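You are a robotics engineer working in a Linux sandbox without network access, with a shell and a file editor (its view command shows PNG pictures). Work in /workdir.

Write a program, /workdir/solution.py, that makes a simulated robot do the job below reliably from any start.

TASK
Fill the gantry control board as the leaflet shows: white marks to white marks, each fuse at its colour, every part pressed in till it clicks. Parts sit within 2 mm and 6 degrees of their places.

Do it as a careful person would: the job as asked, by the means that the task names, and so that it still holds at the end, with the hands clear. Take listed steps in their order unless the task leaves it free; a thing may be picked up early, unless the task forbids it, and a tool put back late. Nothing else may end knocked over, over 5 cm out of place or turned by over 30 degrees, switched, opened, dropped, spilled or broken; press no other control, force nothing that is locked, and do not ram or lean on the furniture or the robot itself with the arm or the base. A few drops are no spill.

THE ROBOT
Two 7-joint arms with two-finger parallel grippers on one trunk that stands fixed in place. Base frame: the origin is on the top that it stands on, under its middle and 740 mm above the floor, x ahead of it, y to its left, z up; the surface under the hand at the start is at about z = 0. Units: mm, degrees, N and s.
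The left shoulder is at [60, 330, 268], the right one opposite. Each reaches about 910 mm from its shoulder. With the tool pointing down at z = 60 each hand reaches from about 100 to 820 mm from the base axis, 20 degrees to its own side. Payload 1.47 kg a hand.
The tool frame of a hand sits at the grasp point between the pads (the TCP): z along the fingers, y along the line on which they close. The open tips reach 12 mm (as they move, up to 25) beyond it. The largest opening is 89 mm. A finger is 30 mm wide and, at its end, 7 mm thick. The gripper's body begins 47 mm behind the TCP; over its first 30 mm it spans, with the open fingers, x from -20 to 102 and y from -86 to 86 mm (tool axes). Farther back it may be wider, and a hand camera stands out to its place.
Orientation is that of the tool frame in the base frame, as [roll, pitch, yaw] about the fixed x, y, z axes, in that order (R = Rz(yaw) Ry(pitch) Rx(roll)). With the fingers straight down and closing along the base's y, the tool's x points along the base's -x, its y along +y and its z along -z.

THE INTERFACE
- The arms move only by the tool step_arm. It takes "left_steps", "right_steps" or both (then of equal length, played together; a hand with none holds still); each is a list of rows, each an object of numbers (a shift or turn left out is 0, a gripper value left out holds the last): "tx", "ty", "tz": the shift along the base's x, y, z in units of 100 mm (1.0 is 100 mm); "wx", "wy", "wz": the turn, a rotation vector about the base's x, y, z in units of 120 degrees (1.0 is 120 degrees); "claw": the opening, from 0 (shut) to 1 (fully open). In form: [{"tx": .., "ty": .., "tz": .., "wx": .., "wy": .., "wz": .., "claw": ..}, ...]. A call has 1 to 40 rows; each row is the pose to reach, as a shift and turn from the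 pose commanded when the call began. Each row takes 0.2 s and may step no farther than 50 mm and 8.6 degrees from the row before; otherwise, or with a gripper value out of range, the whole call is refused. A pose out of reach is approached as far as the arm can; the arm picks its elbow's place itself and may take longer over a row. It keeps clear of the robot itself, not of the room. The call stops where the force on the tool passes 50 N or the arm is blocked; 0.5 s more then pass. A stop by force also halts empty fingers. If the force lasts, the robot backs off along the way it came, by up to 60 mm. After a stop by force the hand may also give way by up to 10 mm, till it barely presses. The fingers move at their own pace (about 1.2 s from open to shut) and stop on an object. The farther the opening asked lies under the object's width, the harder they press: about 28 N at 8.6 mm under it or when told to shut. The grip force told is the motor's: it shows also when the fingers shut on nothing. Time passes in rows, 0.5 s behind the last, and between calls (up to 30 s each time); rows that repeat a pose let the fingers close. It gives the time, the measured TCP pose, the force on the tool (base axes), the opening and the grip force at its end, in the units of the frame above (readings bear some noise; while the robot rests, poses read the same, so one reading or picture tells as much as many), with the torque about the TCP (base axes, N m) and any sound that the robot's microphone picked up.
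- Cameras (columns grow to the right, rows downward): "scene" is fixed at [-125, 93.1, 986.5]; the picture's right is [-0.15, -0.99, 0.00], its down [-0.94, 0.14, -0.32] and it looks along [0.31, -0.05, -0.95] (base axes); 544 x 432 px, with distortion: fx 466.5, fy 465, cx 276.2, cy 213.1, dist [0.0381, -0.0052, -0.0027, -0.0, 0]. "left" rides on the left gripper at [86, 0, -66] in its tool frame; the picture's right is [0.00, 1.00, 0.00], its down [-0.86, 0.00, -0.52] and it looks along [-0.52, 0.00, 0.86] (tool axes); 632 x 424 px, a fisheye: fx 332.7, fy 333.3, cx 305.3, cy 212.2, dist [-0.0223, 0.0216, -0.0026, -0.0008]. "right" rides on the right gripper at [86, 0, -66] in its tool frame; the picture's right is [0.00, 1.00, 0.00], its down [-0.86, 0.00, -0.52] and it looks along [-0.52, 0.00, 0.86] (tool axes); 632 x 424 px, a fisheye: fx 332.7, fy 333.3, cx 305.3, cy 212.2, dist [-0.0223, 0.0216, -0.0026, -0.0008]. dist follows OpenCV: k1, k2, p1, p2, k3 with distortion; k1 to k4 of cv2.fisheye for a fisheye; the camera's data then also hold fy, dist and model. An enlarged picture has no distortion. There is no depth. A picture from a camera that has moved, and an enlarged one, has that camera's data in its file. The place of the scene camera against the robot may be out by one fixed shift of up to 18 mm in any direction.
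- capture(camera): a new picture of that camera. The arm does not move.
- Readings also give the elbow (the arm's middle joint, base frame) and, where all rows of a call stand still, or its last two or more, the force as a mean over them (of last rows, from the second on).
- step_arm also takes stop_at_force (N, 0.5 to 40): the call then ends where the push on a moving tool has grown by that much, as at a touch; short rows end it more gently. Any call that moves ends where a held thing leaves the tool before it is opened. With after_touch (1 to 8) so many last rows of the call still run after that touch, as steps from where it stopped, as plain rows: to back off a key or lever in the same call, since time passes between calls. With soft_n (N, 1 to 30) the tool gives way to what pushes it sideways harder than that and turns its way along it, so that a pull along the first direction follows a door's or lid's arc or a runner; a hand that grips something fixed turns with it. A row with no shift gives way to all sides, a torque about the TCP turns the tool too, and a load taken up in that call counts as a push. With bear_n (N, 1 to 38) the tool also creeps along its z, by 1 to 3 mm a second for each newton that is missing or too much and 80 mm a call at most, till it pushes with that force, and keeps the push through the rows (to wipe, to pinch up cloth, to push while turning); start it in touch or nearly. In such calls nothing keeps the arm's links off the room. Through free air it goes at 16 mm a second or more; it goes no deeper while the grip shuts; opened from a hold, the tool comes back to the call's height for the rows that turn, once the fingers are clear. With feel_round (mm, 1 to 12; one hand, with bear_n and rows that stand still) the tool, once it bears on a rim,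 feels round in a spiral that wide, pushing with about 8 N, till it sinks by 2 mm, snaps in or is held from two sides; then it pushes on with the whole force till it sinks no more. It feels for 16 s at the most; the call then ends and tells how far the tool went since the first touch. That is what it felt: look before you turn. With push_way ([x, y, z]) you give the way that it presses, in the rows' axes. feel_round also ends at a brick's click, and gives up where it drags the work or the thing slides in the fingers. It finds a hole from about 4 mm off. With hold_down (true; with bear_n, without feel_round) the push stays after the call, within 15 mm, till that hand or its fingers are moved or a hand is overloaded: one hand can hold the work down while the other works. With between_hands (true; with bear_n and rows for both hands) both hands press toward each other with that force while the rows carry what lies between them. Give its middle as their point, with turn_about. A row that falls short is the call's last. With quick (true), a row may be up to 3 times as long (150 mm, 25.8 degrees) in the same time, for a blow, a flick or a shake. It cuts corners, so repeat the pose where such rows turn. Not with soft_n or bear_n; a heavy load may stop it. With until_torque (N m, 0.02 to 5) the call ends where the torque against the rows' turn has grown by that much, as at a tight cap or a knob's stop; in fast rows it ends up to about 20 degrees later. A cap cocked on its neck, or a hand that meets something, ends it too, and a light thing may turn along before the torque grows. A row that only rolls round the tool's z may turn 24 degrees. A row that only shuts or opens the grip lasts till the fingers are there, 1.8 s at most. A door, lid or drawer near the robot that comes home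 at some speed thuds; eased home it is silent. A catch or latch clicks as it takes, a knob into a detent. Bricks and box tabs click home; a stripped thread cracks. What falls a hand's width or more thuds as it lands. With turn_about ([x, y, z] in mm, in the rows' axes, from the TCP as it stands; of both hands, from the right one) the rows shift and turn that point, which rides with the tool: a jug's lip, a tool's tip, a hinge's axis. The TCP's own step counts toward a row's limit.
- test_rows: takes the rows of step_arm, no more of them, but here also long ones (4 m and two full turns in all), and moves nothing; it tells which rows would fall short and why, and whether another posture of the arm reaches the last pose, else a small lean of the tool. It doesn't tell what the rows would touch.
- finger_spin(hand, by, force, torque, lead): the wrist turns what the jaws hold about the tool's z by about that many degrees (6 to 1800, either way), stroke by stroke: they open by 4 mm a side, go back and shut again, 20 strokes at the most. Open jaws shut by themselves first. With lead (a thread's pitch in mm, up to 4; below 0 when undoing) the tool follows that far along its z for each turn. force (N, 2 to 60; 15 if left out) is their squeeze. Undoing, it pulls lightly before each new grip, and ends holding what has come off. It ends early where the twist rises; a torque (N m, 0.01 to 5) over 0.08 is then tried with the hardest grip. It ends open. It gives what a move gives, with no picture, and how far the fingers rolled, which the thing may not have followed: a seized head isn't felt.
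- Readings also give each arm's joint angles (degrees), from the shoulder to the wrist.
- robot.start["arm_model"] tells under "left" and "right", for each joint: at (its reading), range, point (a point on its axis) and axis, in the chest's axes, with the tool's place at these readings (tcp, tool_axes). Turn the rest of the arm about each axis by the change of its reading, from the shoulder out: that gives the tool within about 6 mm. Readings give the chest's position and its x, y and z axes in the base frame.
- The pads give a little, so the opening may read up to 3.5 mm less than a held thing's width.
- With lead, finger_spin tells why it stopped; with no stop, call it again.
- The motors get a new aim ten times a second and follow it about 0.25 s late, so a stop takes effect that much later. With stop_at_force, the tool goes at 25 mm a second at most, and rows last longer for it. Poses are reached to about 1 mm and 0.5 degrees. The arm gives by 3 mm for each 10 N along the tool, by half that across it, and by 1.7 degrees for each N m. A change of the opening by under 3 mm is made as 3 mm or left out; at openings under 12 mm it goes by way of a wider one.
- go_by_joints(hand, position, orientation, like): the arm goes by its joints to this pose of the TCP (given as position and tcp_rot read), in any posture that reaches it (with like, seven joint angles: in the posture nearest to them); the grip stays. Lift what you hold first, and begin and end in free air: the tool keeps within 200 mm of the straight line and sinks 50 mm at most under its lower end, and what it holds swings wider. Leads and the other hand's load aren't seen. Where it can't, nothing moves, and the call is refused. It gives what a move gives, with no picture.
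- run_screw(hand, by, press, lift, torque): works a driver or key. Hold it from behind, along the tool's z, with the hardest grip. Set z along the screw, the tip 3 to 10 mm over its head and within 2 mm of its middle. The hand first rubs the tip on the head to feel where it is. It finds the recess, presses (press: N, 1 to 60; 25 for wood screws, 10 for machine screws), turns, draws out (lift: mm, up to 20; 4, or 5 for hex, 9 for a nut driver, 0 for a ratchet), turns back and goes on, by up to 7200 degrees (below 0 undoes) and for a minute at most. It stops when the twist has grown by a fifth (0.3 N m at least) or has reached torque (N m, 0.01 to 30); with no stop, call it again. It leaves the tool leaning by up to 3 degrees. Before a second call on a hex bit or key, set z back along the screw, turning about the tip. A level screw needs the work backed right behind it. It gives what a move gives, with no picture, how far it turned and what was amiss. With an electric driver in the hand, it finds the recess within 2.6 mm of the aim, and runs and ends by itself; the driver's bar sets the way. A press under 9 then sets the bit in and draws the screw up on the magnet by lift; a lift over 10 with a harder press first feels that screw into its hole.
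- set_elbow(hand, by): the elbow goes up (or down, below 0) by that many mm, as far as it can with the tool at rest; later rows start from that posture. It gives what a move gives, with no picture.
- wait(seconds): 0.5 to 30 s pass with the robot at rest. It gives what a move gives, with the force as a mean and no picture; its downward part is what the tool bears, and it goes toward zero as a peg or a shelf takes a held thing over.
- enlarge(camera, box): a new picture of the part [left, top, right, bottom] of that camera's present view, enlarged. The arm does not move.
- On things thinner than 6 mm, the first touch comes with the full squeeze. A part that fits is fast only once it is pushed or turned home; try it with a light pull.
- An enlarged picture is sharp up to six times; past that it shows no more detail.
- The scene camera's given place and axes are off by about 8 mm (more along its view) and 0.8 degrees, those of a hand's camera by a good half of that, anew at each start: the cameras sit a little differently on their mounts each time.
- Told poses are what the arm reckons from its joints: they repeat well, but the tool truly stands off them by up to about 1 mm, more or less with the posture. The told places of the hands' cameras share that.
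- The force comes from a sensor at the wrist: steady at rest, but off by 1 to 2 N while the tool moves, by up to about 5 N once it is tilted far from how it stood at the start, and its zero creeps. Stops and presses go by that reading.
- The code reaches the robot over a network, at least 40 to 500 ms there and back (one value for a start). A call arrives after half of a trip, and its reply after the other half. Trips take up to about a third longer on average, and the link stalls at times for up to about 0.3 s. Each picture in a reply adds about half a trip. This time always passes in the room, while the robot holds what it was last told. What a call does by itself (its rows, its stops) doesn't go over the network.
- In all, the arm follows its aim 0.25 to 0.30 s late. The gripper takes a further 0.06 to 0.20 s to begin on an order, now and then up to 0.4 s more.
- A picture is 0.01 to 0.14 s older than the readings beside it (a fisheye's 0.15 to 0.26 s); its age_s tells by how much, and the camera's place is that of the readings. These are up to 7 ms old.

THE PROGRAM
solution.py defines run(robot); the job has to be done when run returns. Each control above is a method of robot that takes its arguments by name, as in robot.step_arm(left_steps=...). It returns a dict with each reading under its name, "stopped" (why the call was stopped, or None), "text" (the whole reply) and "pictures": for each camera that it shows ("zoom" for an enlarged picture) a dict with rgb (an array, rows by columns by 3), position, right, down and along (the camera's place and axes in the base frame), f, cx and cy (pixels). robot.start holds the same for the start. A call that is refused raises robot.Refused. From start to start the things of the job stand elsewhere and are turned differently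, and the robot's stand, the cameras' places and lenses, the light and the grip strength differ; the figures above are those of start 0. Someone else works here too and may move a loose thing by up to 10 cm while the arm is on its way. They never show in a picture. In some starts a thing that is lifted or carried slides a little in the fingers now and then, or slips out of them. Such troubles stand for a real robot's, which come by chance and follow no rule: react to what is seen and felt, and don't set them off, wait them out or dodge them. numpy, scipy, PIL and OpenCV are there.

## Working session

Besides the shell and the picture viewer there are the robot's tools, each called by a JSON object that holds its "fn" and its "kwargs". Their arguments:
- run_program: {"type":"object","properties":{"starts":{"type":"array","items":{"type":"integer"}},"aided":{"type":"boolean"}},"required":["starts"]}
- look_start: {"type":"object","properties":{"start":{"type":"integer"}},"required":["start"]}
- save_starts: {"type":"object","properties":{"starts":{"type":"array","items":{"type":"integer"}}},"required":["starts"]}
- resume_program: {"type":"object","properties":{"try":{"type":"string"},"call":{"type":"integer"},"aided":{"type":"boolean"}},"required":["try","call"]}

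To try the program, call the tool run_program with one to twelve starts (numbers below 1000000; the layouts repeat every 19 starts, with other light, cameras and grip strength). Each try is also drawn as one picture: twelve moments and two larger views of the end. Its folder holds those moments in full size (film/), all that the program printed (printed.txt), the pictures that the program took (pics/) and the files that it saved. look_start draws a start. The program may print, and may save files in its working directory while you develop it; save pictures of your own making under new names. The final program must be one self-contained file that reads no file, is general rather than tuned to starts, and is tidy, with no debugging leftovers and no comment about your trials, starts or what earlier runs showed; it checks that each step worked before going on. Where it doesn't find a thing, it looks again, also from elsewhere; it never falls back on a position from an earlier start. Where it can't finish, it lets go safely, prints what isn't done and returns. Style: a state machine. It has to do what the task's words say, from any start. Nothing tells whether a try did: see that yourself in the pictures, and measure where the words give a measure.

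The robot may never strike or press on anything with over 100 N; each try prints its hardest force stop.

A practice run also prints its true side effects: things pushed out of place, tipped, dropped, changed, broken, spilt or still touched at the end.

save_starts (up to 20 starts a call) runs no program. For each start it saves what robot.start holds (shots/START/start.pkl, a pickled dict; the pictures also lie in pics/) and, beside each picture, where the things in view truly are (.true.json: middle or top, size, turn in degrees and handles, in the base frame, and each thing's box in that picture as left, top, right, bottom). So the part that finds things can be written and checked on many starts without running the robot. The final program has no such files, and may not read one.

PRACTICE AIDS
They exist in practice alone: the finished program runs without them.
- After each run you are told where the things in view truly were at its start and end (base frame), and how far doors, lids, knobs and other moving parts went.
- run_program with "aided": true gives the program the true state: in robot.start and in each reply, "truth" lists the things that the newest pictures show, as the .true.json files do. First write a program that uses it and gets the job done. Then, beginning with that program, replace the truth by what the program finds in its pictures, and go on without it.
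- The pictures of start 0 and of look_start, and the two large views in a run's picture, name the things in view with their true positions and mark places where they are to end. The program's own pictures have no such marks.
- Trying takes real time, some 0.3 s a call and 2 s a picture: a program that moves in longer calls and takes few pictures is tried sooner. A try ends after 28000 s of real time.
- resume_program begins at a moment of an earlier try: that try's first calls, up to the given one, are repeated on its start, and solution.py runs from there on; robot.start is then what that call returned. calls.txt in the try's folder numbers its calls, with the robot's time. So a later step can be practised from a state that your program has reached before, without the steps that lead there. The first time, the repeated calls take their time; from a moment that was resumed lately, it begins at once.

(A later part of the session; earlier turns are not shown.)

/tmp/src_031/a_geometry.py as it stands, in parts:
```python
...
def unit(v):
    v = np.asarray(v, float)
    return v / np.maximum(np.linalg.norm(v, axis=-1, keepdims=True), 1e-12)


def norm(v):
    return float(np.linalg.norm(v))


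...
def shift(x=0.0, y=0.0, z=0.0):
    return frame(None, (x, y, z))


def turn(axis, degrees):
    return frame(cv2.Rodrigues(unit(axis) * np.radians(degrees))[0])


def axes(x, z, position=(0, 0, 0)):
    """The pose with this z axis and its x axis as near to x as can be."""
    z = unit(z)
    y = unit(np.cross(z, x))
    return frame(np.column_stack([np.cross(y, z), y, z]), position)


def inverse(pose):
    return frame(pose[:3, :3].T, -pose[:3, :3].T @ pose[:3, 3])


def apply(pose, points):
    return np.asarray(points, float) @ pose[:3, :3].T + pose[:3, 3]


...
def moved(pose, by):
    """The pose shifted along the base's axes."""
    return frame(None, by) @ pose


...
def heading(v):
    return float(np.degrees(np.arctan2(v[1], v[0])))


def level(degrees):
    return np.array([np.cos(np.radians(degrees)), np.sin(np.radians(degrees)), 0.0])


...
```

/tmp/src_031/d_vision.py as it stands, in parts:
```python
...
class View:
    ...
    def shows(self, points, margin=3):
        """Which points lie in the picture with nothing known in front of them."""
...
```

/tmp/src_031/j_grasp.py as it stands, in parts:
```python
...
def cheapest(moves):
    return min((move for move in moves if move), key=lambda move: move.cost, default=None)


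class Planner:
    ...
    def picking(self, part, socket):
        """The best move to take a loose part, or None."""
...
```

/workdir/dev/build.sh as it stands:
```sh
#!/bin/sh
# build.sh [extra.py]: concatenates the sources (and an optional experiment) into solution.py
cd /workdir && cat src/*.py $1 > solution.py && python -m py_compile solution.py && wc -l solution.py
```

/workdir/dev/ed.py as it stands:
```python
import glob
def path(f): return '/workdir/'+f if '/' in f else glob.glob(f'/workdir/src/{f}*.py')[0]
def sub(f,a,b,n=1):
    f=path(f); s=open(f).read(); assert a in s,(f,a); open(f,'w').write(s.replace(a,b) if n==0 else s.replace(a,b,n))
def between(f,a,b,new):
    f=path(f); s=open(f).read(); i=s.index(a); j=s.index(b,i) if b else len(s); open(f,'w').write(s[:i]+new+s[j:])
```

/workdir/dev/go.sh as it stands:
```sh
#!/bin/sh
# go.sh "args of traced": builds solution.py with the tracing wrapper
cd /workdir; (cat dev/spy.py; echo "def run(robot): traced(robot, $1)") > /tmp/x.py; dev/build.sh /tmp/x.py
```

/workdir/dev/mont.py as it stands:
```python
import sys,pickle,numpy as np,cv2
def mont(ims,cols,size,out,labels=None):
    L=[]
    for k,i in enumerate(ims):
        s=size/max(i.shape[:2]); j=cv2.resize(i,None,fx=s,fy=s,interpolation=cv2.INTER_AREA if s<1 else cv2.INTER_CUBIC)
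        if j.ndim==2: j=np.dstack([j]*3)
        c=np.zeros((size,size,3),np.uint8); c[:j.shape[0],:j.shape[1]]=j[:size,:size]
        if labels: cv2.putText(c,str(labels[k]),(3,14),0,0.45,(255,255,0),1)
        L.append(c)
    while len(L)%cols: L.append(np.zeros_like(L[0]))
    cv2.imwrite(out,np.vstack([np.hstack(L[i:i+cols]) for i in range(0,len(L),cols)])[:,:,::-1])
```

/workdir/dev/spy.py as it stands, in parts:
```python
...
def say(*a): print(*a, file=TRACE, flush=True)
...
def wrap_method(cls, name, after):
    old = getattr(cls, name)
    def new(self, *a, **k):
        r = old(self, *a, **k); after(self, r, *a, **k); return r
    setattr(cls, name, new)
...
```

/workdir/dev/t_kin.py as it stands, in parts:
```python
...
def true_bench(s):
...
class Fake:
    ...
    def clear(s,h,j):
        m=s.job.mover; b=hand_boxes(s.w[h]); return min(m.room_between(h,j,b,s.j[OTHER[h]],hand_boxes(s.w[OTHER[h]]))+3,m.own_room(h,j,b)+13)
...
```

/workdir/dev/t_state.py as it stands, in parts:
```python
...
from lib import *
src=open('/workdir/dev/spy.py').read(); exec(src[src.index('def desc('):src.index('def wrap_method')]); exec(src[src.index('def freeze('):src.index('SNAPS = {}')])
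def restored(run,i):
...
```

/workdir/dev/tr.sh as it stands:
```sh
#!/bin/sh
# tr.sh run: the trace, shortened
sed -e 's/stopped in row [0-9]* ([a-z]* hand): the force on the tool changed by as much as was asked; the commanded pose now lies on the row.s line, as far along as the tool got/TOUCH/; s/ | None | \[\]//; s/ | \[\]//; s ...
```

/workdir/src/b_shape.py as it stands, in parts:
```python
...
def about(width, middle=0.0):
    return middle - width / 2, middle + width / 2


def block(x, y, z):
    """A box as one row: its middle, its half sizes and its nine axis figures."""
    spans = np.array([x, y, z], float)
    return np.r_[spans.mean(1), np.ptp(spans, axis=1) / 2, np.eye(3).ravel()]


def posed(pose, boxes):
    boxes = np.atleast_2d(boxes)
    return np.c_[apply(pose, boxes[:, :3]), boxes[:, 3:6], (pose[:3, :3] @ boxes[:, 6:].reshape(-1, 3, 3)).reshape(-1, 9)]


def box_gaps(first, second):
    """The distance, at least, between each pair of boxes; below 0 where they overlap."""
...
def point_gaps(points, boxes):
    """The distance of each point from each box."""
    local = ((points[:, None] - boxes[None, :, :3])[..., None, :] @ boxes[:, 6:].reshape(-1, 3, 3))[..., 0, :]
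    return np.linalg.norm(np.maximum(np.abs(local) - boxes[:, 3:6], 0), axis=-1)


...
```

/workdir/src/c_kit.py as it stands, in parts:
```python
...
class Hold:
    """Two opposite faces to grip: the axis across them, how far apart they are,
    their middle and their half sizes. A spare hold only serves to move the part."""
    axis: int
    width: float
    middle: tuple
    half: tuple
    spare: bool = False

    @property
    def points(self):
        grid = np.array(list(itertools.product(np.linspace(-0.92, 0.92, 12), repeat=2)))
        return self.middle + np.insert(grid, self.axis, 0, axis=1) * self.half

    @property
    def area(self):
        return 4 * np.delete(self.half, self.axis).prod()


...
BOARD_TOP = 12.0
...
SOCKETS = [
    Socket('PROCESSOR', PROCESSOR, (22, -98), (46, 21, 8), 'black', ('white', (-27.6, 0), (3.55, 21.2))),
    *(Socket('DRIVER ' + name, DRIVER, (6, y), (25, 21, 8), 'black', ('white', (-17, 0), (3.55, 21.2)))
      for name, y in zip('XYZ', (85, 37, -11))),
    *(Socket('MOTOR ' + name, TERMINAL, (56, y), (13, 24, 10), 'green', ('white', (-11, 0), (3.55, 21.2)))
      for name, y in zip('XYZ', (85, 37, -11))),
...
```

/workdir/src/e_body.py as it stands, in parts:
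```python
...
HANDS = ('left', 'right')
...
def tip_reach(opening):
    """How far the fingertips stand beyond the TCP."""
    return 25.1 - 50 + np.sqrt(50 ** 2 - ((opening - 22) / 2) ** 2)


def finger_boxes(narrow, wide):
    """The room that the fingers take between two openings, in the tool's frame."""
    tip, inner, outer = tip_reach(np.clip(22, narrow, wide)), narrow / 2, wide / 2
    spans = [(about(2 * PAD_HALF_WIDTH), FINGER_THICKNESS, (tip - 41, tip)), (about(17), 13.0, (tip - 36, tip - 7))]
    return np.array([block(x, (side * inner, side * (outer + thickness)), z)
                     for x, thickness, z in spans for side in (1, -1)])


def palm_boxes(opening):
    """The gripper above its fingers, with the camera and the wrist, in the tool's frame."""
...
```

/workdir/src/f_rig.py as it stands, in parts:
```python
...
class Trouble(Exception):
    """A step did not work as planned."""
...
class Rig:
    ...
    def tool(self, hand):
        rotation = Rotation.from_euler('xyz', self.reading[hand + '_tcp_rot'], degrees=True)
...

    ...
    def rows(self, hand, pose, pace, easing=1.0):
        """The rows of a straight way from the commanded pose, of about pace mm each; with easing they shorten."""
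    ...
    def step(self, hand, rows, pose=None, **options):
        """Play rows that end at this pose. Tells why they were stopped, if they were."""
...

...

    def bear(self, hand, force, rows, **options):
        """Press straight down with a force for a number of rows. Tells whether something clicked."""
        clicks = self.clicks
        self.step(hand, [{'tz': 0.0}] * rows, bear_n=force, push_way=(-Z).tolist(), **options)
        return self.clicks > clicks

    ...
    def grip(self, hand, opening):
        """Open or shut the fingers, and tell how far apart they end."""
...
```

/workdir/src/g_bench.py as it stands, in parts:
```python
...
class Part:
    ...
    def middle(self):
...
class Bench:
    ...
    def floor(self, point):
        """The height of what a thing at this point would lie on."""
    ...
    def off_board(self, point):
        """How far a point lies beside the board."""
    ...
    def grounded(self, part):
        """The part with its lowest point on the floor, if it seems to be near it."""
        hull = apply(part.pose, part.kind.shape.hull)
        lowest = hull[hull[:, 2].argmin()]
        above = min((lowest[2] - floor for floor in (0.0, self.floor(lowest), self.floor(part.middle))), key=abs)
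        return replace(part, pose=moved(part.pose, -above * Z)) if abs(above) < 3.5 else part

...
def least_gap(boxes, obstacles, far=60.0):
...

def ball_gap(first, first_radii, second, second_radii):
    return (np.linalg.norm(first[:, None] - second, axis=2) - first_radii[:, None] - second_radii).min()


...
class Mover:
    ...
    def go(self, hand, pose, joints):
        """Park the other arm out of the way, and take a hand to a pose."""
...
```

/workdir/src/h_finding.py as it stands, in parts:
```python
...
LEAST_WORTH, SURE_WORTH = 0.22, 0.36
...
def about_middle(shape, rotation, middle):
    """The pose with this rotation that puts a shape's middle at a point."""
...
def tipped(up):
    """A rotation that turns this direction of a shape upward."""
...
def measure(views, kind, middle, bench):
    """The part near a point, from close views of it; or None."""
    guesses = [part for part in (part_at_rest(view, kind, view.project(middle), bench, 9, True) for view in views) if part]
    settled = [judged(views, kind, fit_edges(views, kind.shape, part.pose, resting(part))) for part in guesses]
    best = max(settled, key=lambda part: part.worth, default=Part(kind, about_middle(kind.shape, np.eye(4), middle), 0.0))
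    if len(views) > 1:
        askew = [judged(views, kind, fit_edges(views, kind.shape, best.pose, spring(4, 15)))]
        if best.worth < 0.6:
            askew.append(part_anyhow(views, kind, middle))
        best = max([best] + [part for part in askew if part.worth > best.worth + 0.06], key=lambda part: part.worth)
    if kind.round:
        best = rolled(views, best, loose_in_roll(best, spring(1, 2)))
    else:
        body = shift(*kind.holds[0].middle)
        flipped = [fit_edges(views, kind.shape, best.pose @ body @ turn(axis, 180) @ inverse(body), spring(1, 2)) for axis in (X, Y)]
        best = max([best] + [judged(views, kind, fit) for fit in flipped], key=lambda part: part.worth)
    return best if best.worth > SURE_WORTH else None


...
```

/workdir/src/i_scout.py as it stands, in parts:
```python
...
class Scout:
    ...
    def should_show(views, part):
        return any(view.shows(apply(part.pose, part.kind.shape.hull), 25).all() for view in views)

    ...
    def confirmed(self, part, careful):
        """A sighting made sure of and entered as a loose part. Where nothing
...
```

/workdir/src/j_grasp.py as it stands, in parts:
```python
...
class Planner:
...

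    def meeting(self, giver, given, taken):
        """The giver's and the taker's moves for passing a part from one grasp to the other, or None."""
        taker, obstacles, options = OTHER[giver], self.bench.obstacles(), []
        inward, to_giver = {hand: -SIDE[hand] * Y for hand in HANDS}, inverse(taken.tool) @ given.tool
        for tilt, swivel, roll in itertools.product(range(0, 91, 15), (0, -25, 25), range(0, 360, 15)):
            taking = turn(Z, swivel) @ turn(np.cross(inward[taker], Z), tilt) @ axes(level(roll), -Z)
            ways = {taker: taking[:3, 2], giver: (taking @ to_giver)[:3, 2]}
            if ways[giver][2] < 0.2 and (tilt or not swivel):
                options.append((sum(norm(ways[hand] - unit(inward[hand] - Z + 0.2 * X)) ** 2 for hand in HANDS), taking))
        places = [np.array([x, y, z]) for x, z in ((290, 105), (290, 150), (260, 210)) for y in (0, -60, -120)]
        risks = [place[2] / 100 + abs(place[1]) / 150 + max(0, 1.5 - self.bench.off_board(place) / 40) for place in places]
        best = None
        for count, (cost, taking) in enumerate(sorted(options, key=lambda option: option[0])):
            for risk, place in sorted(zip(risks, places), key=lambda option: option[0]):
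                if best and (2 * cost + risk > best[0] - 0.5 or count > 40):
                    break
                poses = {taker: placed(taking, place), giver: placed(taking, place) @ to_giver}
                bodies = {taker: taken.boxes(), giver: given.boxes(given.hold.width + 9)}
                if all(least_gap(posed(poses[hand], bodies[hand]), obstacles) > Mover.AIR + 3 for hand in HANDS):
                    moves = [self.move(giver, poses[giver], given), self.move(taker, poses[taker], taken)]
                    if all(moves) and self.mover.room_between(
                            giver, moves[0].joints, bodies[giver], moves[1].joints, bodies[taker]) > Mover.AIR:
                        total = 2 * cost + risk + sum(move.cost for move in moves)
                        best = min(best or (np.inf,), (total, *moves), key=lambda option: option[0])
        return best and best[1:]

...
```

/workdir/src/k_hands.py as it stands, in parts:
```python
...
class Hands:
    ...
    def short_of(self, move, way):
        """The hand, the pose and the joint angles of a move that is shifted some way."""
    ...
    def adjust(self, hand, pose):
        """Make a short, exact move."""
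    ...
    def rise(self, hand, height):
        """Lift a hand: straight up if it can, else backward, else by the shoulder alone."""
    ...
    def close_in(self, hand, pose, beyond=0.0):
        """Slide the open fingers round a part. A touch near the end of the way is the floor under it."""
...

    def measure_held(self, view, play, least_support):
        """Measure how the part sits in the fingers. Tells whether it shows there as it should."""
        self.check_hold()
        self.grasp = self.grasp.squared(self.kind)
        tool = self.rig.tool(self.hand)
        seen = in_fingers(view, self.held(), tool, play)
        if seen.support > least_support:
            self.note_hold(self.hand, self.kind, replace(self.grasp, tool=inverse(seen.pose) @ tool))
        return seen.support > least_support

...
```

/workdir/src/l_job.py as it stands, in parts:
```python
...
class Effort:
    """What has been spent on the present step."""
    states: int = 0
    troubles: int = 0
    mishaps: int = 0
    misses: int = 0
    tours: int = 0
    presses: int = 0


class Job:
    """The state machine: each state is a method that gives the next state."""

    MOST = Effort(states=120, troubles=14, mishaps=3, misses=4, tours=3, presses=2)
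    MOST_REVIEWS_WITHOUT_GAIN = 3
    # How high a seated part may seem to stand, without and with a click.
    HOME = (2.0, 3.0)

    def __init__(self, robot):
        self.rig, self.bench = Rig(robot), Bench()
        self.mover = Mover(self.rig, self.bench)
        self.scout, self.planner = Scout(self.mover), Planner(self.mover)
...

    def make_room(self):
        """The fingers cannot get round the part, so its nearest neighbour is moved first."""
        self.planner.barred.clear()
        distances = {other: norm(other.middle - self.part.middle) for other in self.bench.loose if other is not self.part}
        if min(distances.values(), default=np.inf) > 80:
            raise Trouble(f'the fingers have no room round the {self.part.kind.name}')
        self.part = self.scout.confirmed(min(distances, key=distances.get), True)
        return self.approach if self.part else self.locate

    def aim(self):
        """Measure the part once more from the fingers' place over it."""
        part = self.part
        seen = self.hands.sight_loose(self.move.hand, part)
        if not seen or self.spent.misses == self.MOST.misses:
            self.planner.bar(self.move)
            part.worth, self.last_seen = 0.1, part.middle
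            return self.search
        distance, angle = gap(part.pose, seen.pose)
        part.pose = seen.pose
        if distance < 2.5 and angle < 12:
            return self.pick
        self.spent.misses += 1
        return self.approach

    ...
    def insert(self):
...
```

```bash
cd /workdir; cat > /tmp/e13.py <<'EOF'
import sys; sys.path.insert(0,'/workdir/dev')
from ed import *
sub('g',"def ball_gap(",'''def gaps_along(boxes, ways, obstacles):
    """The least gap between a set of boxes and the obstacles after each of these shifts."""
    shifted = boxes + np.pad(ways, ((0, 0), (0, 12)))[:, None]
    return box_gaps(shifted.reshape(-1, 15), obstacles).reshape(len(ways), -1).min(1)


def ball_gap(''')
sub('g','''    @property
    def boxes(self):
        return posed(self.pose, self.kind.shape.boxes)
''','''    @property
    def hull(self):
        return apply(self.pose, self.kind.shape.hull)

    @property
    def boxes(self):
        return posed(self.pose, self.kind.shape.boxes)
''')
sub('g','''        hull = apply(part.pose, part.kind.shape.hull)
        lowest = hull[hull[:, 2].argmin()]
''','''        lowest = min(part.hull, key=lambda corner: corner[2])
''')
sub('i',"view.shows(apply(part.pose, part.kind.shape.hull), 25)","view.shows(part.hull, 25)")
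sub('j',"    def meeting(self",'''    def pushes(self, part, way, obstacles):
        """The ways to push a part in one direction with the shut fingers, each as its cost, the tool's
        first pose and its shift. The more room the part has at the end, the less a push costs."""
        fingers, bottom, top = finger_boxes(0, 0), part.hull[:, 2].min(), part.hull[:, 2].max()
        shifts, backs = np.arange(0.0, 100.0, 3.0)[:, None] * way, np.arange(60.0, 0.0, -0.5)[:, None] * -way
        ends = part.middle + shifts
        costs = (np.maximum(part.kind.shape.span + 12 - point_gaps(ends, obstacles).min(1), 0) + shifts @ way / 20
                 + [3 * (self.bench.floor(end) < bottom - 3) for end in ends])
        slides = gaps_along(part.boxes, shifts, obstacles) > min(least_gap(part.boxes, obstacles), 0) - 2.5
        for roll, aside, tips in itertools.product((90, 0), (0, -4, 4), {bottom + 1.5, max(bottom + 1.5, top - 4)}):
            position = np.r_[part.middle[:2], tips + tip_reach(0)] + aside * np.cross(Z, way)
            pose = axes(level(heading(way) + roll), -Z, position)
            behind = np.cumprod(gaps_along(posed(pose, fingers), backs, part.boxes) > 1.2).sum()
            pose = moved(pose, backs[behind - 1])
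            free = np.cumprod(slides & (gaps_along(posed(pose, fingers), shifts, obstacles) > 0.4)).sum()
            if free > 2:
                best = 2 + costs[2:free].argmin()
                yield costs[best] + abs(aside) / 4 + (roll == 0) + (tips - bottom) / 10, pose, shifts[best] + 1.2 * way

    def nudging(self, part):
        """The move that sets the shut fingers behind a hemmed-in part, and their shift from there; or None."""
        obstacles = self.bench.obstacles(part)
        near = obstacles[(point_gaps(part.middle[None], obstacles)[0] < 140)
                         & (box_gaps(obstacles, block(about(4000), about(4000), (part.hull[:, 2].min() + 1.5, 2000))[None])[:, 0] < 0)]
        pushes = [push for bearing in range(0, 360, 15) for push in self.pushes(part, level(bearing), near)]
        for _, pose, way in sorted(pushes, key=lambda push: push[0])[:40]:
            move = cheapest(self.move(hand, turned) for hand in HANDS for turned in (pose, pose @ turn(Z, 180))
                            if gaps_along(posed(turned, palm_boxes(0)), np.linspace(0 * way, way, 5), obstacles).min() > 2)
            if move:
                return move, way
        return None

    def meeting(self''')
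EOF
python /tmp/e13.py; cat dev/lib.py; cat dev/t_state.py; dev/build.sh
```

```text
import glob,sys,pickle,os
sys.path.insert(0,'/workdir/dev')
for _f in sorted(glob.glob('/workdir/src/*.py')): exec(compile(open(_f).read(),_f,'exec'))
from mont import mont
np.set_printoptions(suppress=True,precision=2,linewidth=170)
def draw(view,shape,pose,im=None,col=(255,255,0),gam=.7):
    if im is None: im=(255*(view.rgb/255.)**gam).astype('u1')
    i,p,w=shape.edges_from(apply(inverse(pose),view.eye)); P=apply(pose,p); s=view.shows(P)
    for u in view.project(P[s]): cv2.circle(im,tuple(np.round(u*16).astype(int).tolist()),int(16*1.3),col,-1,cv2.LINE_AA,4)
    return im
import json,time
def truth(s):
    th={}
    for c in ['scene','left','right']:
        for t in json.load(open(f'/workdir/shots/{s%19}/pics/000_{c}.true.json'))['things']: th[(t['name'],tuple(t['centre']))]=t
    return list(th.values())
def kind_of(name):
    return next((k for k in KINDS if k.name in name),None)
def true_parts(s): return [(kind_of(t['name']),t) for t in truth(s) if kind_of(t['name'])]
def load(run):
    L=_load(run)
    for l in L:
        if l['picture']['rgb'].ndim<3: l['picture']['rgb']=cv2.imdecode(l['picture']['rgb'],1)
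    return L
def _load(run):
    return pickle.load(open(glob.glob(f'/workdir/runs/{run}*/log.pkl')[0] if not os.path.isdir(f'/workdir/runs/{run}') else f'/workdir/runs/{run}/log.pkl','rb'))
def tool_of(l,h=None):
    h=h or l['hand']; r=l['reading']; return frame(Rotation.from_euler('xyz',r[h+'_tcp_rot'],degrees=True).as_matrix(),r[h+'_position'])
SURVEYS={13:'010_start13',12:'010_start12',**{s:f'013_start{s}' for s in (2,6,8,11,15,18)}}
"""a job restored from a state, on the kinematic stand-in"""
import t_kin
from lib import *
src=open('/workdir/dev/spy.py').read(); exec(src[src.index('def desc('):src.index('def wrap_method')]); exec(src[src.index('def freeze('):src.index('SNAPS = {}')])
def restored(run,i):
    run=glob.glob(f'/workdir/runs/{run}*')[0]; d=pickle.load(open(run+'/states.pkl','rb'))[i]
    r=t_kin.Fake(int(run.split('start')[1])%19); r.start=pickle.load(open(run+'/start.pkl','rb')); job=r.job=Job(r); unfull(job,d['state']); job.rig.reading=dict(d['reading']); job.planner.barred=[]
    for h in HANDS: r.j[h]=job.rig.joints(h); r.p[h]=job.rig.aim[h]; r.w[h]=job.rig.opening(h)
    return job
if __name__=='__main__':
    for i in (74,165):
        job=restored('028_start22',i); t=time.time(); m=job.planner.picking(job.part,job.socket); print(m and (m.hand,m.cost,desc(m.grasp)),time.time()-t)
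2526 solution.py
```

```bash
cd /workdir/dev; cat > t_nudge.py <<'EOF'
import t_kin
from lib import *
rng=np.random.default_rng(int(sys.argv[1]))
stats=[]
for trial in range(int(sys.argv[2])):
    n=int(rng.integers(19)); r=t_kin.Fake(n); job=r.job=Job(r); b=job.bench
    b.board,b.leaflet,b.holder,parts=t_kin.true_bench(n)
    k=int(rng.integers(1,13)); so=SOCKETS[k]; kind=so.kind
    b.seated={s:Part(s.kind,b.board@s.seat) for s in SOCKETS[:k]}
    for _ in range(500):
        up=kind.rests[rng.integers(len(kind.rests))]
        if kind.round: up=level(rng.uniform(0,360))
        xy=apply(b.board,(rng.uniform(-100,100),rng.uniform(-140,140),0))
        p=about_middle(kind.shape,turn(Z,rng.uniform(0,360))@tipped(up),xy)
        f=BOARD_TOP if b.off_board(xy)==0 else 0
        part=Part(kind,moved(p,(f+.3-apply(p,kind.shape.hull)[:,2].min())*Z))
        if least_gap(part.boxes,b.obstacles())>0: break
    b.loose=[part]; line=f'{n:2} {so.name:9} {kind.name:14} at {apply(inverse(b.board),part.middle).round()} up {part.pose[2,:3].round(1)}'
    for count in range(5):
        t=time.time(); m=job.planner.picking(part,so)
        if m: line+=f' -> pick cost {m.cost:.1f} ({time.time()-t:.0f}s)'; break
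        t=time.time(); q=job.planner.nudging(part)
        if not q: line+=' NO NUDGE'; break
        line+=f' nudge {q[1][:2].round()} ({time.time()-t:.1f}s)'
        part.pose=moved(part.pose,q[1]*(1-1.2/norm(q[1])))
        part.pose=moved(part.pose,(b.floor(part.middle)+.3-part.hull[:,2].min())*Z) if b.off_board(part.middle)>5 else part.pose
    else: line+=' STUCK'
    print(line,flush=True)
EOF
(OMP_NUM_THREADS=1 python t_nudge.py 1 60 > /tmp/n1.txt 2>&1 &  OMP_NUM_THREADS=1 python t_nudge.py 2 60 > /tmp/n2.txt 2>&1; wait); cat /tmp/n1.txt /tmp/n2.txt | grep -c pick; cat /tmp/n1.txt /tmp/n2.txt | grep -i -E "nudge|Error|Trace|File"
```

```text
116
 9 20 A      yellow fuse    at [ 37. -20.  22.] up [ 0.  0. -1.] nudge [ -0. -10.] (3.2s) nudge [ 6. -4.] (3.0s) nudge [-5.  5.] (3.2s) nudge [ 6. -4.] (3.0s) nudge [-7.  2.] (2.9s) STUCK
10 10 A      red fuse       at [ 34. -10.  22.] up [ 0.  0. -1.] nudge [ 0. 25.] (3.2s) -> pick cost 7.4 (1s)
 5 10 A      red fuse       at [ 34. -22.  22.] up [1. 0. 0.] nudge [-0. -7.] (4.3s) nudge [-0. -7.] (4.3s) nudge [ 6. -4.] (4.2s) nudge [-7.  2.] (4.4s) nudge [19.  0.] (4.4s) STUCK
 9 15 A      blue fuse      at [ 29. -26.  22.] up [1. 0. 0.] nudge [7. 2.] (3.8s) nudge [-0. -7.] (3.7s) nudge [-7.  2.] (3.7s) nudge [7. 2.] (3.6s) nudge [-0. -7.] (3.6s) STUCK
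 8 20 A      yellow fuse    at [ 40. -12.  22.] up [1. 0. 0.] nudge [ 2. -7.] (3.6s) nudge [  3. -10.] (3.6s) nudge [-9.  5.] (3.6s) -> pick cost 16.2 (1s)
 7 10 A      red fuse       at [ 35. -17.  22.] up [1. 0. 0.] nudge [ -0. -10.] (3.3s) nudge [-0. -7.] (3.2s) nudge [7. 0.] (3.1s) nudge [-6.  4.] (3.0s) -> pick cost 16.4 (1s)
12 20 A      yellow fuse    at [ 45. -19.  22.] up [1. 0. 0.] nudge [ 5. -9.] (3.5s) nudge [-9.  9.] (3.4s) nudge [  3. -13.] (3.5s) nudge [-10.   3.] (2.9s) nudge [-0. -7.] (3.1s) STUCK
```

```bash
cd /workdir; cat > /tmp/e14.py <<'EOF'
import sys; sys.path.insert(0,'/workdir/dev')
from ed import *
between('j',"        ends = part.middle + shifts","        for roll, aside, tips",'''        ends = np.r_[part.middle[:2], bottom + 2] + shifts
        room = point_gaps(ends, obstacles).min(1)
        costs = (np.maximum(part.kind.shape.span + 14 - room, 0) + shifts @ way / 20
                 + [3 * (self.bench.floor(end) < bottom - 3) for end in ends])
        slides = room > min(room[0], *(np.ptp(part.hull @ level(a)) / 2 for a in range(0, 180, 10))) - 1
''')
EOF
python /tmp/e14.py; sed -n '/def pushes/,/def meeting/p' src/j_grasp.py; cd dev; sed -i 's/(rng.uniform(-100,100),rng.uniform(-140,140),0)/(rng.uniform(-70,70),rng.uniform(-110,110),0)/; s/rng.integers(1,13)/rng.integers(5,13)/' t_nudge.py; (OMP_NUM_THREADS=1 python t_nudge.py 1 80 > /tmp/n1.txt 2>&1 &  OMP_NUM_THREADS=1 python t_nudge.py 2 80 > /tmp/n2.txt 2>&1; wait); cat /tmp/n1.txt /tmp/n2.txt | grep -c pick; cat /tmp/n1.txt /tmp/n2.txt | grep -i -E "nudge|Error|Trace|File"; cat /tmp/n1.txt /tmp/n2.txt | grep -o "cost [0-9]*" | sort -k2 -n | uniq -c
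```

```text
    def pushes(self, part, way, obstacles):
        """The ways to push a part in one direction with the shut fingers, each as its cost, the tool's
        first pose and its shift. The more room the part has at the end, the less a push costs."""
        fingers, bottom, top = finger_boxes(0, 0), part.hull[:, 2].min(), part.hull[:, 2].max()
        shifts, backs = np.arange(0.0, 100.0, 3.0)[:, None] * way, np.arange(60.0, 0.0, -0.5)[:, None] * -way
        ends = np.r_[part.middle[:2], bottom + 2] + shifts
        room = point_gaps(ends, obstacles).min(1)
        costs = (np.maximum(part.kind.shape.span + 14 - room, 0) + shifts @ way / 20
                 + [3 * (self.bench.floor(end) < bottom - 3) for end in ends])
        slides = room > min(room[0], *(np.ptp(part.hull @ level(a)) / 2 for a in range(0, 180, 10))) - 1
        for roll, aside, tips in itertools.product((90, 0), (0, -4, 4), {bottom + 1.5, max(bottom + 1.5, top - 4)}):
            position = np.r_[part.middle[:2], tips + tip_reach(0)] + aside * np.cross(Z, way)
            pose = axes(level(heading(way) + roll), -Z, position)
            behind = np.cumprod(gaps_along(posed(pose, fingers), backs, part.boxes) > 1.2).sum()
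            pose = moved(pose, backs[behind - 1])
            free = np.cumprod(slides & (gaps_along(posed(pose, fingers), shifts, obstacles) > 0.4)).sum()
            if free > 2:
                best = 2 + costs[2:free].argmin()
                yield costs[best] + abs(aside) / 4 + (roll == 0) + (tips - bottom) / 10, pose, shifts[best] + 1.2 * way

    def nudging(self, part):
        """The move that sets the shut fingers behind a hemmed-in part, and their shift from there; or None."""
        obstacles = self.bench.obstacles(part)
        near = obstacles[(point_gaps(part.middle[None], obstacles)[0] < 140)
                         & (box_gaps(obstacles, block(about(4000), about(4000), (part.hull[:, 2].min() + 1.5, 2000))[None])[:, 0] < 0)]
        pushes = [push for bearing in range(0, 360, 15) for push in self.pushes(part, level(bearing), near)]
        for _, pose, way in sorted(pushes, key=lambda push: push[0])[:40]:
            move = cheapest(self.move(hand, turned) for hand in HANDS for turned in (pose, pose @ turn(Z, 180))
                            if gaps_along(posed(turned, palm_boxes(0)), np.linspace(0 * way, way, 5), obstacles).min() > 2)
            if move:
                return move, way
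        return None

    def meeting(self, giver, given, taken):
152
12 15 A      blue fuse      at [35.  8. 15.] up [0. 1. 0.] nudge [0. 7.] (1.9s) nudge [  0. 100.] (1.9s) -> pick cost 12.9 (2s)
 7 20 A      yellow fuse    at [  6. -49.  15.] up [0. 1. 0.] nudge [ 0. 10.] (1.7s) nudge [5. 5.] (1.7s) nudge [7. 2.] (1.8s) nudge [7. 0.] (1.8s) nudge [7. 0.] (1.7s) STUCK
 1 20 A      yellow fuse    at [22. 81. 22.] up [1. 0. 0.] nudge [0. 7.] (3.0s) -> pick cost 13.0 (1s)
 9 10 A      red fuse       at [33. 61. 15.] up [0. 1. 0.] nudge [ 0. 58.] (1.6s) -> pick cost 6.4 (2s)
18 15 A      blue fuse      at [  2. -28.  22.] up [ 0.  0. -1.] nudge [31.  0.] (3.0s) nudge [7. 2.] (3.3s) nudge [-0. -7.] (3.1s) nudge [-6.  4.] (3.1s) nudge [-0. -7.] (3.1s) STUCK
15 15 A      blue fuse      at [25. 89. 22.] up [1. 0. 0.] nudge [ 0. 37.] (2.7s) -> pick cost 5.4 (3s)
16 MOTOR Z   terminal block at [30. 95. 19.] up [1. 0. 0.] nudge [ 0. 31.] (2.3s) -> pick cost 8.1 (7s)
13 2200 uF   capacitor      at [41. -8. 21.] up [1. 0. 0.] nudge [-2.  7.] (3.0s) nudge [ 0. 16.] (3.0s) nudge [37.  0.] (2.9s) -> pick cost 7.1 (2s)
15 10 A      red fuse       at [-46. -60.  22.] up [ 0.  0. -1.] nudge [37.  0.] (2.5s) -> pick cost 6.1 (7s)
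 6 MOTOR Y   terminal block at [38. 61. 19.] up [-1.  0.  0.] nudge [ 0. 67.] (2.3s) -> pick cost 13.3 (3s)
13 2200 uF   capacitor      at [37.  5. 21.] up [-1.  0.  0.] nudge [ 0. 10.] (3.0s) nudge [  0. 100.] (2.9s) -> pick cost 4.7 (11s)
 8 20 A      yellow fuse    at [63. 63. 22.] up [ 0.  0. -1.] nudge [-7. -2.] (2.6s) nudge [7. 0.] (2.7s) nudge [-7.  0.] (2.6s) nudge [7. 0.] (2.6s) nudge [-7.  0.] (2.5s) STUCK
16 10 A      red fuse       at [ 34. -22.  22.] up [ 0.  0. -1.] nudge [-0. -7.] (3.1s) nudge [ 4. -6.] (3.1s) nudge [10.  0.] (3.2s) nudge [-9.  5.] (3.1s) nudge [ 6. -4.] (3.1s) STUCK
14 15 A      blue fuse      at [ -1. -46.  15.] up [0. 1. 0.] nudge [4. 6.] (1.4s) nudge [6. 4.] (1.6s) nudge [6. 4.] (1.6s) nudge [7. 2.] (1.6s) nudge [7. 0.] (1.7s) STUCK
14 15 A      blue fuse      at [ 46. -34.  15.] up [0. 1. 0.] nudge [-10.   3.] (1.6s) NO NUDGE
13 15 A      blue fuse      at [34. 75. 22.] up [ 0.  0. -1.] nudge [ 0. 46.] (2.6s) -> pick cost 6.4 (8s)
 7 2200 uF   capacitor      at [33. 58. 21.] up [0. 1. 0.] nudge [ 0. 76.] (2.7s) -> pick cost 4.7 (16s)
 8 15 A      blue fuse      at [40. -6. 22.] up [ 0.  0. -1.] nudge [ 2. -7.] (3.4s) nudge [ 2. -7.] (3.1s) nudge [ 4. -6.] (3.1s) NO NUDGE
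13 2200 uF   capacitor      at [28. 88. 21.] up [ 1.  -0.2  0. ] nudge [ 0. 46.] (2.6s) -> pick cost 9.1 (3s)
 1 2200 uF   capacitor      at [33.  8. 21.] up [-0.  1.  0.] nudge [0. 7.] (2.8s) nudge [  0. 100.] (2.7s) -> pick cost 5.1 (13s)
 9 15 A      blue fuse      at [  4. -61.  15.] up [0. 1. 0.] nudge [-2. -7.] (1.4s) nudge [ 5. -5.] (1.3s) nudge [ 6. -4.] (1.3s) nudge [ 7. -2.] (1.3s) nudge [7. 0.] (1.4s) STUCK
14 20 A      yellow fuse    at [30. 85. 22.] up [ 0.  0. -1.] nudge [ 0. 34.] (2.6s) -> pick cost 6.1 (8s)
 2 MOTOR Y   terminal block at [ 32. 100.  19.] up [-1.  0.  0.] nudge [ 0. 25.] (2.1s) -> pick cost 9.0 (11s)
13 10 A      red fuse       at [33.  2. 15.] up [0. 1. 0.] nudge [ 0. 13.] (1.5s) nudge [  0. 100.] (1.6s) -> pick cost 12.9 (1s)
11 MOTOR Z   terminal block at [35. 53. 19.] up [-1.  0.  0.] nudge [ 0. 73.] (2.4s) -> pick cost 6.6 (4s)
     47 cost 0
      9 cost 1
      1 cost 2
      1 cost 3
      6 cost 4
      8 cost 5
     23 cost 6
     10 cost 7
      8 cost 8
      8 cost 9
      5 cost 10
     14 cost 11
      4 cost 12
      4 cost 13
      2 cost 14
      1 cost 16
      1 cost 17
```

```bash
cd /workdir; cat > /tmp/e15.py <<'EOF'
import sys; sys.path.insert(0,'/workdir/dev')
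from ed import *
sub('f','''    def bear(self''','''    def creep(self, hand, way, force):
        """Go some way very slowly, but stop where something resists with a force."""
        legs = int(norm(way) / 30) + 1
        for _ in range(legs):
            pose = moved(self.aim[hand], way / legs)
            if self.step(hand, self.rows(hand, pose, 1.0), pose, stop_at_force=force):
                return

    def bear(self''')
sub('k','''    def measure_held(self''','''    def nudge(self, part, move, way):
        """Push a loose part some way with the shut fingertips."""
        hand = move.hand
        self.rig.grip(hand, 0)
        self.mover.go(*self.short_of(move, 40 * Z))
        self.close_in(hand, move.pose)
        self.rig.creep(hand, way, 6.0)
        self.adjust(hand, moved(self.rig.tool(hand), -1.5 * unit(way)))
        part.pose = moved(part.pose, (self.rig.tool(hand) - move.pose)[:3, 3] * (1, 1, 0))
        self.rise(hand, 40)

    def measure_held(self''')
between('l',"    def make_room(self):","    def aim(self):",'''    def make_room(self):
        """The fingers cannot get round the part, so a loose neighbour is moved first if one can be."""
        distances = {other: norm(other.middle - self.part.middle) for other in self.bench.loose if other is not self.part}
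        for other in sorted(distances, key=distances.get):
            if distances[other] < 70 and self.planner.picking(other, None):
                self.planner.barred.clear()
                self.part = self.scout.confirmed(other, True)
                return self.approach if self.part else self.locate
        return self.nudge

    def nudge(self):
        """Push the part toward a place with more room."""
        self.spent.nudges += 1
        self.move, way = self.spent.nudges <= self.MOST.nudges and self.planner.nudging(self.part) or (None, None)
        self.planner.barred.clear()
        if not self.move:
            raise Trouble(f'the fingers have no room round the {self.part.kind.name}')
        self.hands.nudge(self.part, self.move, way)
        self.part, self.move = self.scout.confirmed(self.part, True), None
        return self.approach if self.part else self.locate

''')
sub('l',"    presses: int = 0\n","    nudges: int = 0\n    presses: int = 0\n")
sub('l',"tours=3, presses=2","tours=3, nudges=7, presses=2")
sub('h',"    return best if best.worth > SURE_WORTH else None","    return best if best.worth > SURE_WORTH or (best.worth > LEAST_WORTH and best.support > 0.7) else None")
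EOF
python /tmp/e15.py; cat >> dev/spy.py <<'EOF'
wrap_method(Planner, 'nudging', lambda s, m, p: say('    nudging', p.middle, m and (m[0].hand, m[0].pose[:3, 3], m[0].pose[:3, 0], m[1])))
EOF
cd dev; (OMP_NUM_THREADS=1 python t_kin.py 'range(0,19,2)' > /tmp/k1.txt 2>&1 &  OMP_NUM_THREADS=1 timeout 570 python t_kin.py 'range(1,19,2)' > /tmp/k2.txt 2>&1 ); cat /tmp/k1.txt /tmp/k2.txt; cd ..; dev/tr.sh 031_start41 | grep -E "^\[S(19[5-9]|20|21)" | head -40
```

```text
All parts are seated.
== 0: 13 done, robot 617 s, cpu 54 s
  stations 5+5 t=66
  MOTOR Z   terminal  [399. -85.   6.] left cost 12.7 tilt 24 A72 +9 other j1 -20 LAY
  15 A      blue fuse [ 161. -231.    3.] left cost 10.3 tilt 12 A16 +13 other j1 -90 PASS
  RELAY A   relay     [344. 241.  18.] left cost 0.1 tilt 0 A394 +13 other j1 -20
  RELAY B   relay     [147.  31.  17.] left cost 0.1 tilt 0 A394 +13 other j1 -20
All parts are seated.
== 2: 13 done, robot 551 s, cpu 44 s
  stations 5+5 t=67
  RELAY A   relay     [311. 236.  17.] left cost 0.3 tilt 0 A394 +13 other j1 -20
  RELAY B   relay     [297. 292.  18.] right cost 0.8 tilt 0 A394 +13 other j1 -20
All parts are seated.
== 4: 13 done, robot 575 s, cpu 46 s
  stations 5+5 t=71
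  RELAY A   relay     [301. 215.  18.] left cost 0.1 tilt 0 A394 +13 other j1 -20
  RELAY B   relay     [239. 209.  18.] right cost 0.5 tilt 0 A394 +13 other j1 -20
All parts are seated.
== 6: 13 done, robot 632 s, cpu 47 s
  stations 5+5 t=67
  PROCESSOR processor [541. 209.   9.] left cost 11.4 tilt 12 A81 +13 other j1 -20 spare LAY
  20 A      yellow fu [ 412. -168.    3.] right cost 12.2 tilt 24 A29 +13 other j1 -20 LAY
  15 A      blue fuse [ 413. -202.    3.] left cost 11.9 tilt 0 A74 +13 other j1 -20 spare LAY
  RELAY A   relay     [155.  27.  18.] left cost 0.1 tilt 0 A394 +13 other j1 -20
  RELAY B   relay     [198. -81.  18.] right cost 0.2 tilt 0 A394 +13 other j1 -20
All parts are seated.
== 8: 13 done, robot 587 s, cpu 63 s
  stations 4+4 t=67
  PROCESSOR red fuse  [401.  76.  15.] left cost 14.7 tilt 12 A13 +13 other j1 -20 spare LAY
  20 A      yellow fu [461.  87.   3.] left cost 10.1 tilt 0 A63 +13 other j1 -20 LAY
  RELAY A   relay     [319. 431.  18.] left cost 0.6 tilt 0 A394 +13 other j1 -20
  RELAY B   relay     [150. 402.  18.] left cost 7.1 tilt 24 A178 +13 other j1 -20
      refused left [366. 442. 318.]
      refused left [274. 636. 319.]
      refused left [274. 636. 319.]
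All parts are seated.
== 10: 13 done, robot 626 s, cpu 56 s
  stations 5+5 t=70
  PROCESSOR red fuse  [350. -24.  15.] right cost 12.4 tilt 0 A48 +13 other j1 -90 spare LAY
  RELAY A   relay     [122. 221.  17.] right cost 1.7 tilt 12 A338 +13 other j1 -90
  RELAY B   relay     [325. 370.  17.] left cost 0.1 tilt 0 A394 +13 other j1 -20
      refused left [366. 441. 318.]
      refused left [274. 636. 319.]
      refused left [274. 636. 319.]
      refused left [366. 441. 318.]
      refused left [337. 543. 321.]
      refused right [420. -47. 251.]
      refused right [292. 125. 180.]
      refused right [196. 184. 142.]
MOTOR Y: go_by_joints was refused: no way.
All parts are seated.
== 12: 13 done, robot 743 s, cpu 81 s
  stations 4+4 t=66
  PROCESSOR processor [ 54. 448.   9.] left cost 12.9 tilt 36 A37 +13 other j1 -20 LAY
  MOTOR Y   terminal  [ 79. 232.  12.] right cost 6.5 tilt 12 A125 +13 other j1 -90 LAY
  20 A      yellow fu [235. -22.   3.] left cost 10.3 tilt 0 A63 +13 other j1 -20 LAY
  15 A      blue fuse [345.  81.   3.] left cost 11.8 tilt 0 A74 +13 other j1 -20 spare LAY
  RELAY A   relay     [314. 379.  17.] left cost 3.9 tilt 24 A272 +13 other j1 -20
  RELAY B   relay     [278. 496.  17.] left cost 2.5 tilt 12 A338 +13 other j1 -20
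All parts are seated.
== 14: 13 done, robot 548 s, cpu 44 s
  stations 5+5 t=67
  RELAY A   relay     [171.  83.  17.] right cost 0.3 tilt 0 A394 +13 other j1 -20
  RELAY B   relay     [420. 313.  17.] left cost 0.1 tilt 0 A394 +13 other j1 -20
All parts are seated.
== 16: 13 done, robot 535 s, cpu 50 s
  stations 4+5 t=68
  20 A      red fuse  [273.  56.  15.] left cost 11.3 tilt 12 A36 +13 other j1 -20 LAY
  RELAY A   relay     [165. 190.  18.] right cost 0.8 tilt 0 A394 +13 other j1 -90
  RELAY B   relay     [287. 374.  18.] left cost 1.0 tilt 12 A338 +13 other j1 -20
All parts are seated.
== 1: 13 done, robot 564 s, cpu 66 s
  stations 4+4 t=67
  RELAY A   relay     [327. 357.  17.] left cost 0.6 tilt 0 A394 +13 other j1 -20
  RELAY B   relay     [325. 470.  18.] left cost 0.2 tilt 0 A394 +13 other j1 -20
All parts are seated.
== 3: 13 done, robot 663 s, cpu 64 s
  stations 5+5 t=66
  20 A      yellow fu [ 237. -132.    3.] right cost 11.5 tilt 0 A74 +13 other j1 -20 spare LAY
  10 A      red fuse  [244.  48.  15.] left cost 20.9 tilt 48 A13 +6 other j1 -20 LAY
  RELAY A   relay     [370. 276.  17.] left cost 0.1 tilt 0 A394 +13 other j1 -20
  RELAY B   relay     [184. 131.  18.] right cost 0.3 tilt 0 A394 +13 other j1 -20
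All parts are seated.
== 5: 13 done, robot 564 s, cpu 59 s
  stations 5+5 t=67
  20 A      yellow fu [ 435. -152.    3.] right cost 12.7 tilt 12 A39 +13 other j1 -20 spare LAY
  RELAY A   relay     [418.  97.  18.] left cost 0.1 tilt 0 A394 +13 other j1 -20
  RELAY B   relay     [233. 235.  18.] right cost 0.6 tilt 0 A394 +13 other j1 -20
All parts are seated.
== 7: 13 done, robot 613 s, cpu 64 s
  stations 5+5 t=67
  20 A      yellow fu [ 307. -258.    3.] right cost 10.2 tilt 0 A63 +13 other j1 -20 LAY
  15 A      blue fuse [ 449. -230.    3.] right cost 12.4 tilt 0 A48 +13 other j1 -20 spare LAY
  RELAY A   relay     [360. 256.  17.] left cost 0.1 tilt 0 A394 +13 other j1 -20
  RELAY B   relay     [221. 237.  18.] right cost 0.6 tilt 0 A394 +13 other j1 -20
All parts are seated.
== 9: 13 done, robot 622 s, cpu 70 s
  stations 5+5 t=66
  2200 uF   capacitor [ 202. -239.    9.] left cost 8.1 tilt 12 A46 +13 other j1 -90 PASS
  10 A      red fuse  [243. -75.  15.] right cost 11.4 tilt 12 A37 +13 other j1 -20 LAY
  RELAY A   relay     [417. 238.  17.] left cost 0.1 tilt 0 A394 +13 other j1 -20
  RELAY B   relay     [172. 221.  18.] right cost 1.1 tilt 0 A328 +13 other j1 -90
All parts are seated.
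== 11: 13 done, robot 556 s, cpu 81 s
  stations 5+5 t=67
  15 A      blue fuse [ 545. -214.    3.] right cost 12.6 tilt 0 A48 +13 other j1 -20 spare LAY
  RELAY A   relay     [179.  64.  17.] left cost 0.1 tilt 0 A394 +13 other j1 -20
  RELAY B   relay     [113. 258.  18.] right cost 8.6 tilt 24 A178 +13 other j1 -20
All parts are seated.
== 13: 13 done, robot 552 s, cpu 48 s
  stations 5+5 t=67
  RELAY A   relay     [426. 201.  18.] left cost 0.1 tilt 0 A394 +13 other j1 -20
  RELAY B   relay     [272. 268.  18.] right cost 0.7 tilt 0 A394 +13 other j1 -20
All parts are seated.
== 15: 13 done, robot 606 s, cpu 52 s
  stations 5+5 t=66
  15 A      blue fuse [ 178. -307.    3.] left cost 15.2 tilt 24 A30 +13 other j1 -90 spare LAY
  RELAY A   relay     [127.  92.  18.] right cost 0.3 tilt 0 A394 +13 other j1 -20
  RELAY B   relay     [237. 321.  18.] right cost 1.8 tilt 12 A338 +13 other j1 -20
All parts are seated.
== 17: 13 done, robot 498 s, cpu 51 s
  stations 5+5 t=71
  PROCESSOR processor [216. 372.   9.] right cost 8.9 tilt 24 A38 +13 other j1 -90
  RELAY A   relay     [488. 128.  17.] left cost 0.4 tilt 0 A394 +13 other j1 -20
  RELAY B   relay     [286. 344.  17.] left cost 1.0 tilt 12 A338 +13 other j1 -20
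[S20 c133 t=203 real=349] route DRIVER X
[S21 c135 t=204 real=352] insert DRIVER X
[S195 c903 t=1385 real=1723] aim 10 A
[S196 c905 t=1386 real=1726] pick 10 A
[S197 c911 t=1393 real=1732] route 10 A
[S198 c913 t=1394 real=1735] lay_down 10 A
[S199 c919 t=1407 real=1749] locate 10 A
[S200 c926 t=1414 real=1757] approach 10 A
[S201 c931 t=1427 real=1768] aim 10 A
[S202 c933 t=1428 real=1769] pick 10 A
[S203 c939 t=1436 real=1776] route 10 A
[S204 c941 t=1437 real=1779] pass_over 10 A
[S205 c954 t=1456 real=1801] route 10 A
[S206 c956 t=1458 real=1803] insert 10 A
[S207 c958 t=1464 real=1809] recover 10 A
[S208 c962 t=1468 real=1812] search 10 A
[S209 c965 t=1471 real=1816] locate 10 A
[S210 c971 t=1477 real=1824] approach 10 A
[S211 c971 t=1477 real=1824] make_room 10 A
[S212 c971 t=1477 real=1824] recover 10 A
[S213 c971 t=1477 real=1824] locate 10 A
[S214 c977 t=1484 real=1832] approach 10 A
[S215 c977 t=1484 real=1833] make_room 10 A
[S216 c977 t=1484 real=1833] recover 10 A
[S217 c977 t=1484 real=1833] locate 10 A
[S218 c983 t=1492 real=1841] approach 10 A
[S219 c983 t=1492 real=1842] make_room 10 A
```

```bash
cd /workdir; tail -8 /tmp/k1.txt; dev/go.sh "state=('031_start41',210)"
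```

```text
  RELAY A   relay     [171.  83.  17.] right cost 0.3 tilt 0 A394 +13 other j1 -20
  RELAY B   relay     [420. 313.  17.] left cost 0.1 tilt 0 A394 +13 other j1 -20
All parts are seated.
== 16: 13 done, robot 535 s, cpu 50 s
  stations 4+5 t=68
  20 A      red fuse  [273.  56.  15.] left cost 11.3 tilt 12 A36 +13 other j1 -20 LAY
  RELAY A   relay     [165. 190.  18.] right cost 0.8 tilt 0 A394 +13 other j1 -90
  RELAY B   relay     [287. 374.  18.] left cost 1.0 tilt 12 A338 +13 other j1 -20
2689 solution.py
```

{"fn": "resume_program", "kwargs": {"try": "031_start41", "call": 971}}

```text
start 41: the program ran to its end; ended at 3057 s after 1085 calls; force stops 1, the hardest at 50 N; side effects: none; picture: runs/035_start41/film.png
truly, at the start (base frame, mm): purple stepper driver middle [442.0, 289.0, 12.0], turned -100.0 degrees; green terminal block middle [391.0, 22.0, 12.0], turned -139.0 degrees; purple stepper driver middle [124.0, 221.0, 12.0], turned 46.0 degrees; green terminal block middle [372.0, -113.0, 7.0], turned -177.0 degrees; purple stepper driver middle [183.0, 56.0, 12.0], turned -152.0 degrees; green terminal block middle [382.0, -160.0, 12.0], turned 168.0 degrees; red fuse middle [244.0, 48.0, 15.0], turned 84.0 degrees; blue fuse middle [434.0, -15.0, 3.0], turned -148.0 degrees; yellow fuse middle [237.0, -132.0, 10.0], turned 159.0 degrees; black relay middle [370.0, 276.0, 18.0], turned -155.0 degrees; black relay middle [184.0, 131.0, 18.0], turned 30.0 degrees; blue processor module middle [28.0, 139.0, 10.0], turned 153.0 degrees; brown capacitor middle [406.0, -267.0, 9.0], turned -91.0 degrees; control board leaflet middle [579.0, 35.0, 133.0], turned -90.0 degrees; dark output flange middle [302.0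, 550.0, 26.0], turned -80.0 degrees; pink parts holder middle [215.0, -232.0, 8.0], turned -64.0 degrees
truly, at the end (base frame, mm): purple stepper driver middle [301.0, 77.0, 26.0], turned -90.0 degrees; green terminal block middle [351.0, 125.0, 26.0], turned -90.0 degrees; purple stepper driver middle [301.0, 125.0, 26.0], turned -90.0 degrees; green terminal block middle [351.0, 77.0, 26.0], turned -90.0 degrees; purple stepper driver middle [301.0, 29.0, 26.0], turned -90.0 degrees; green terminal block middle [351.0, 29.0, 26.0], turned -90.0 degrees; red fuse middle [275.0, 78.0, 15.0], turned -31.0 degrees; blue fuse middle [245.0, -4.0, 24.0], turned -90.0 degrees; yellow fuse middle [245.0, -34.0, 24.0], turned -90.0 degrees; black relay middle [247.0, 76.0, 32.0], turned -90.0 degrees; black relay middle [247.0, 128.0, 32.0], turned -89.0 degrees; blue processor module middle [317.0, -58.0, 24.0], turned -90.0 degrees; brown capacitor middle [327.0, -14.0, 34.0], turned -90.0 degrees; pink puzzle piece middle [340.0, -475.0, 16.0], turned 176.0 degrees; dark output flange middle [302.0, 550.0, 26.0], turned -80.0 degrees; white puzzle piece middle [380.0, -368.0, 16.0], turned 96.0 degrees
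use.
10 A: the fingers have no room round the red fuse.
10 A: the fingers have no room round the red fuse.
10 A: the fingers have no room round the red fuse.
10 A: the fingers have no room round the red fuse.
10 A: the fingers have no room round the red fuse.
10 A: the fingers have no room round the red fuse.
10 A: the fingers have no room round the red fuse.
10 A: the fingers have no room round the red fuse.
10 A: the fingers have no room round the red fuse.
10 A: the fingers have no room round the red fuse.
10 A: the fingers have no room round the red fuse.
10 A: the fingers have no room round the red fuse.
10 A: the fingers have no room round the red fuse.
10 A: the fingers have no room round the red fuse.
10 A: the fingers have no room round the red fuse.
10 A: the fingers have no room round the red fuse.
10 A: the fingers have no room round the red fuse.
10 A: the fingers have no room round the red fuse.
10 A: the fingers have no room round the red fuse.
10 A: the fingers have no room round the red fuse.
10 A: the fingers have no room round the red fuse.
10 A: the fingers have no room round the red fuse.
10 A: the fingers have no room round the red fuse.
10 A: the fingers have no room round the red fuse.
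10 A: the fingers have no room round the red fuse.
10 A: the fingers have no room round the red fuse.
10 A: the fingers have no room round the red fuse.
10 A: the fingers have no room round the red fuse.
10 A: the fingers have no room round the red fuse.
10 A: the fingers have no room round the red fuse.
10 A: the fingers have no room round the red fuse.
10 A: the fingers have no room round the red fuse.
10 A: the fingers have no room round the red fuse.
10 A: the fingers have no room round the red fuse.
10 A: the fingers have no room round the red fuse.
10 A: the fingers have no room round the red fuse.
10 A: the fingers have no room round the red fuse.
10 A: the fingers have no room round the red fuse.
10 A: the fingers have no room round the red fuse.
10 A: the fingers have no room round the red fuse.
10 A: the fingers have no room round the red fuse.
10 A: the fingers have no room round the red fuse.
10 A: the fingers have no room round the red fuse.
10 A: the fingers have no room round the red fuse.
10 A: the fingers have no room round the red fuse.
10 A: the fingers have no room round the red fuse.
10 A: the fingers have no room round the red fuse.
10 A: the fingers have no room round the red fuse.
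Not done: 10 A
time 3057.3 real 1260 seated 12
```

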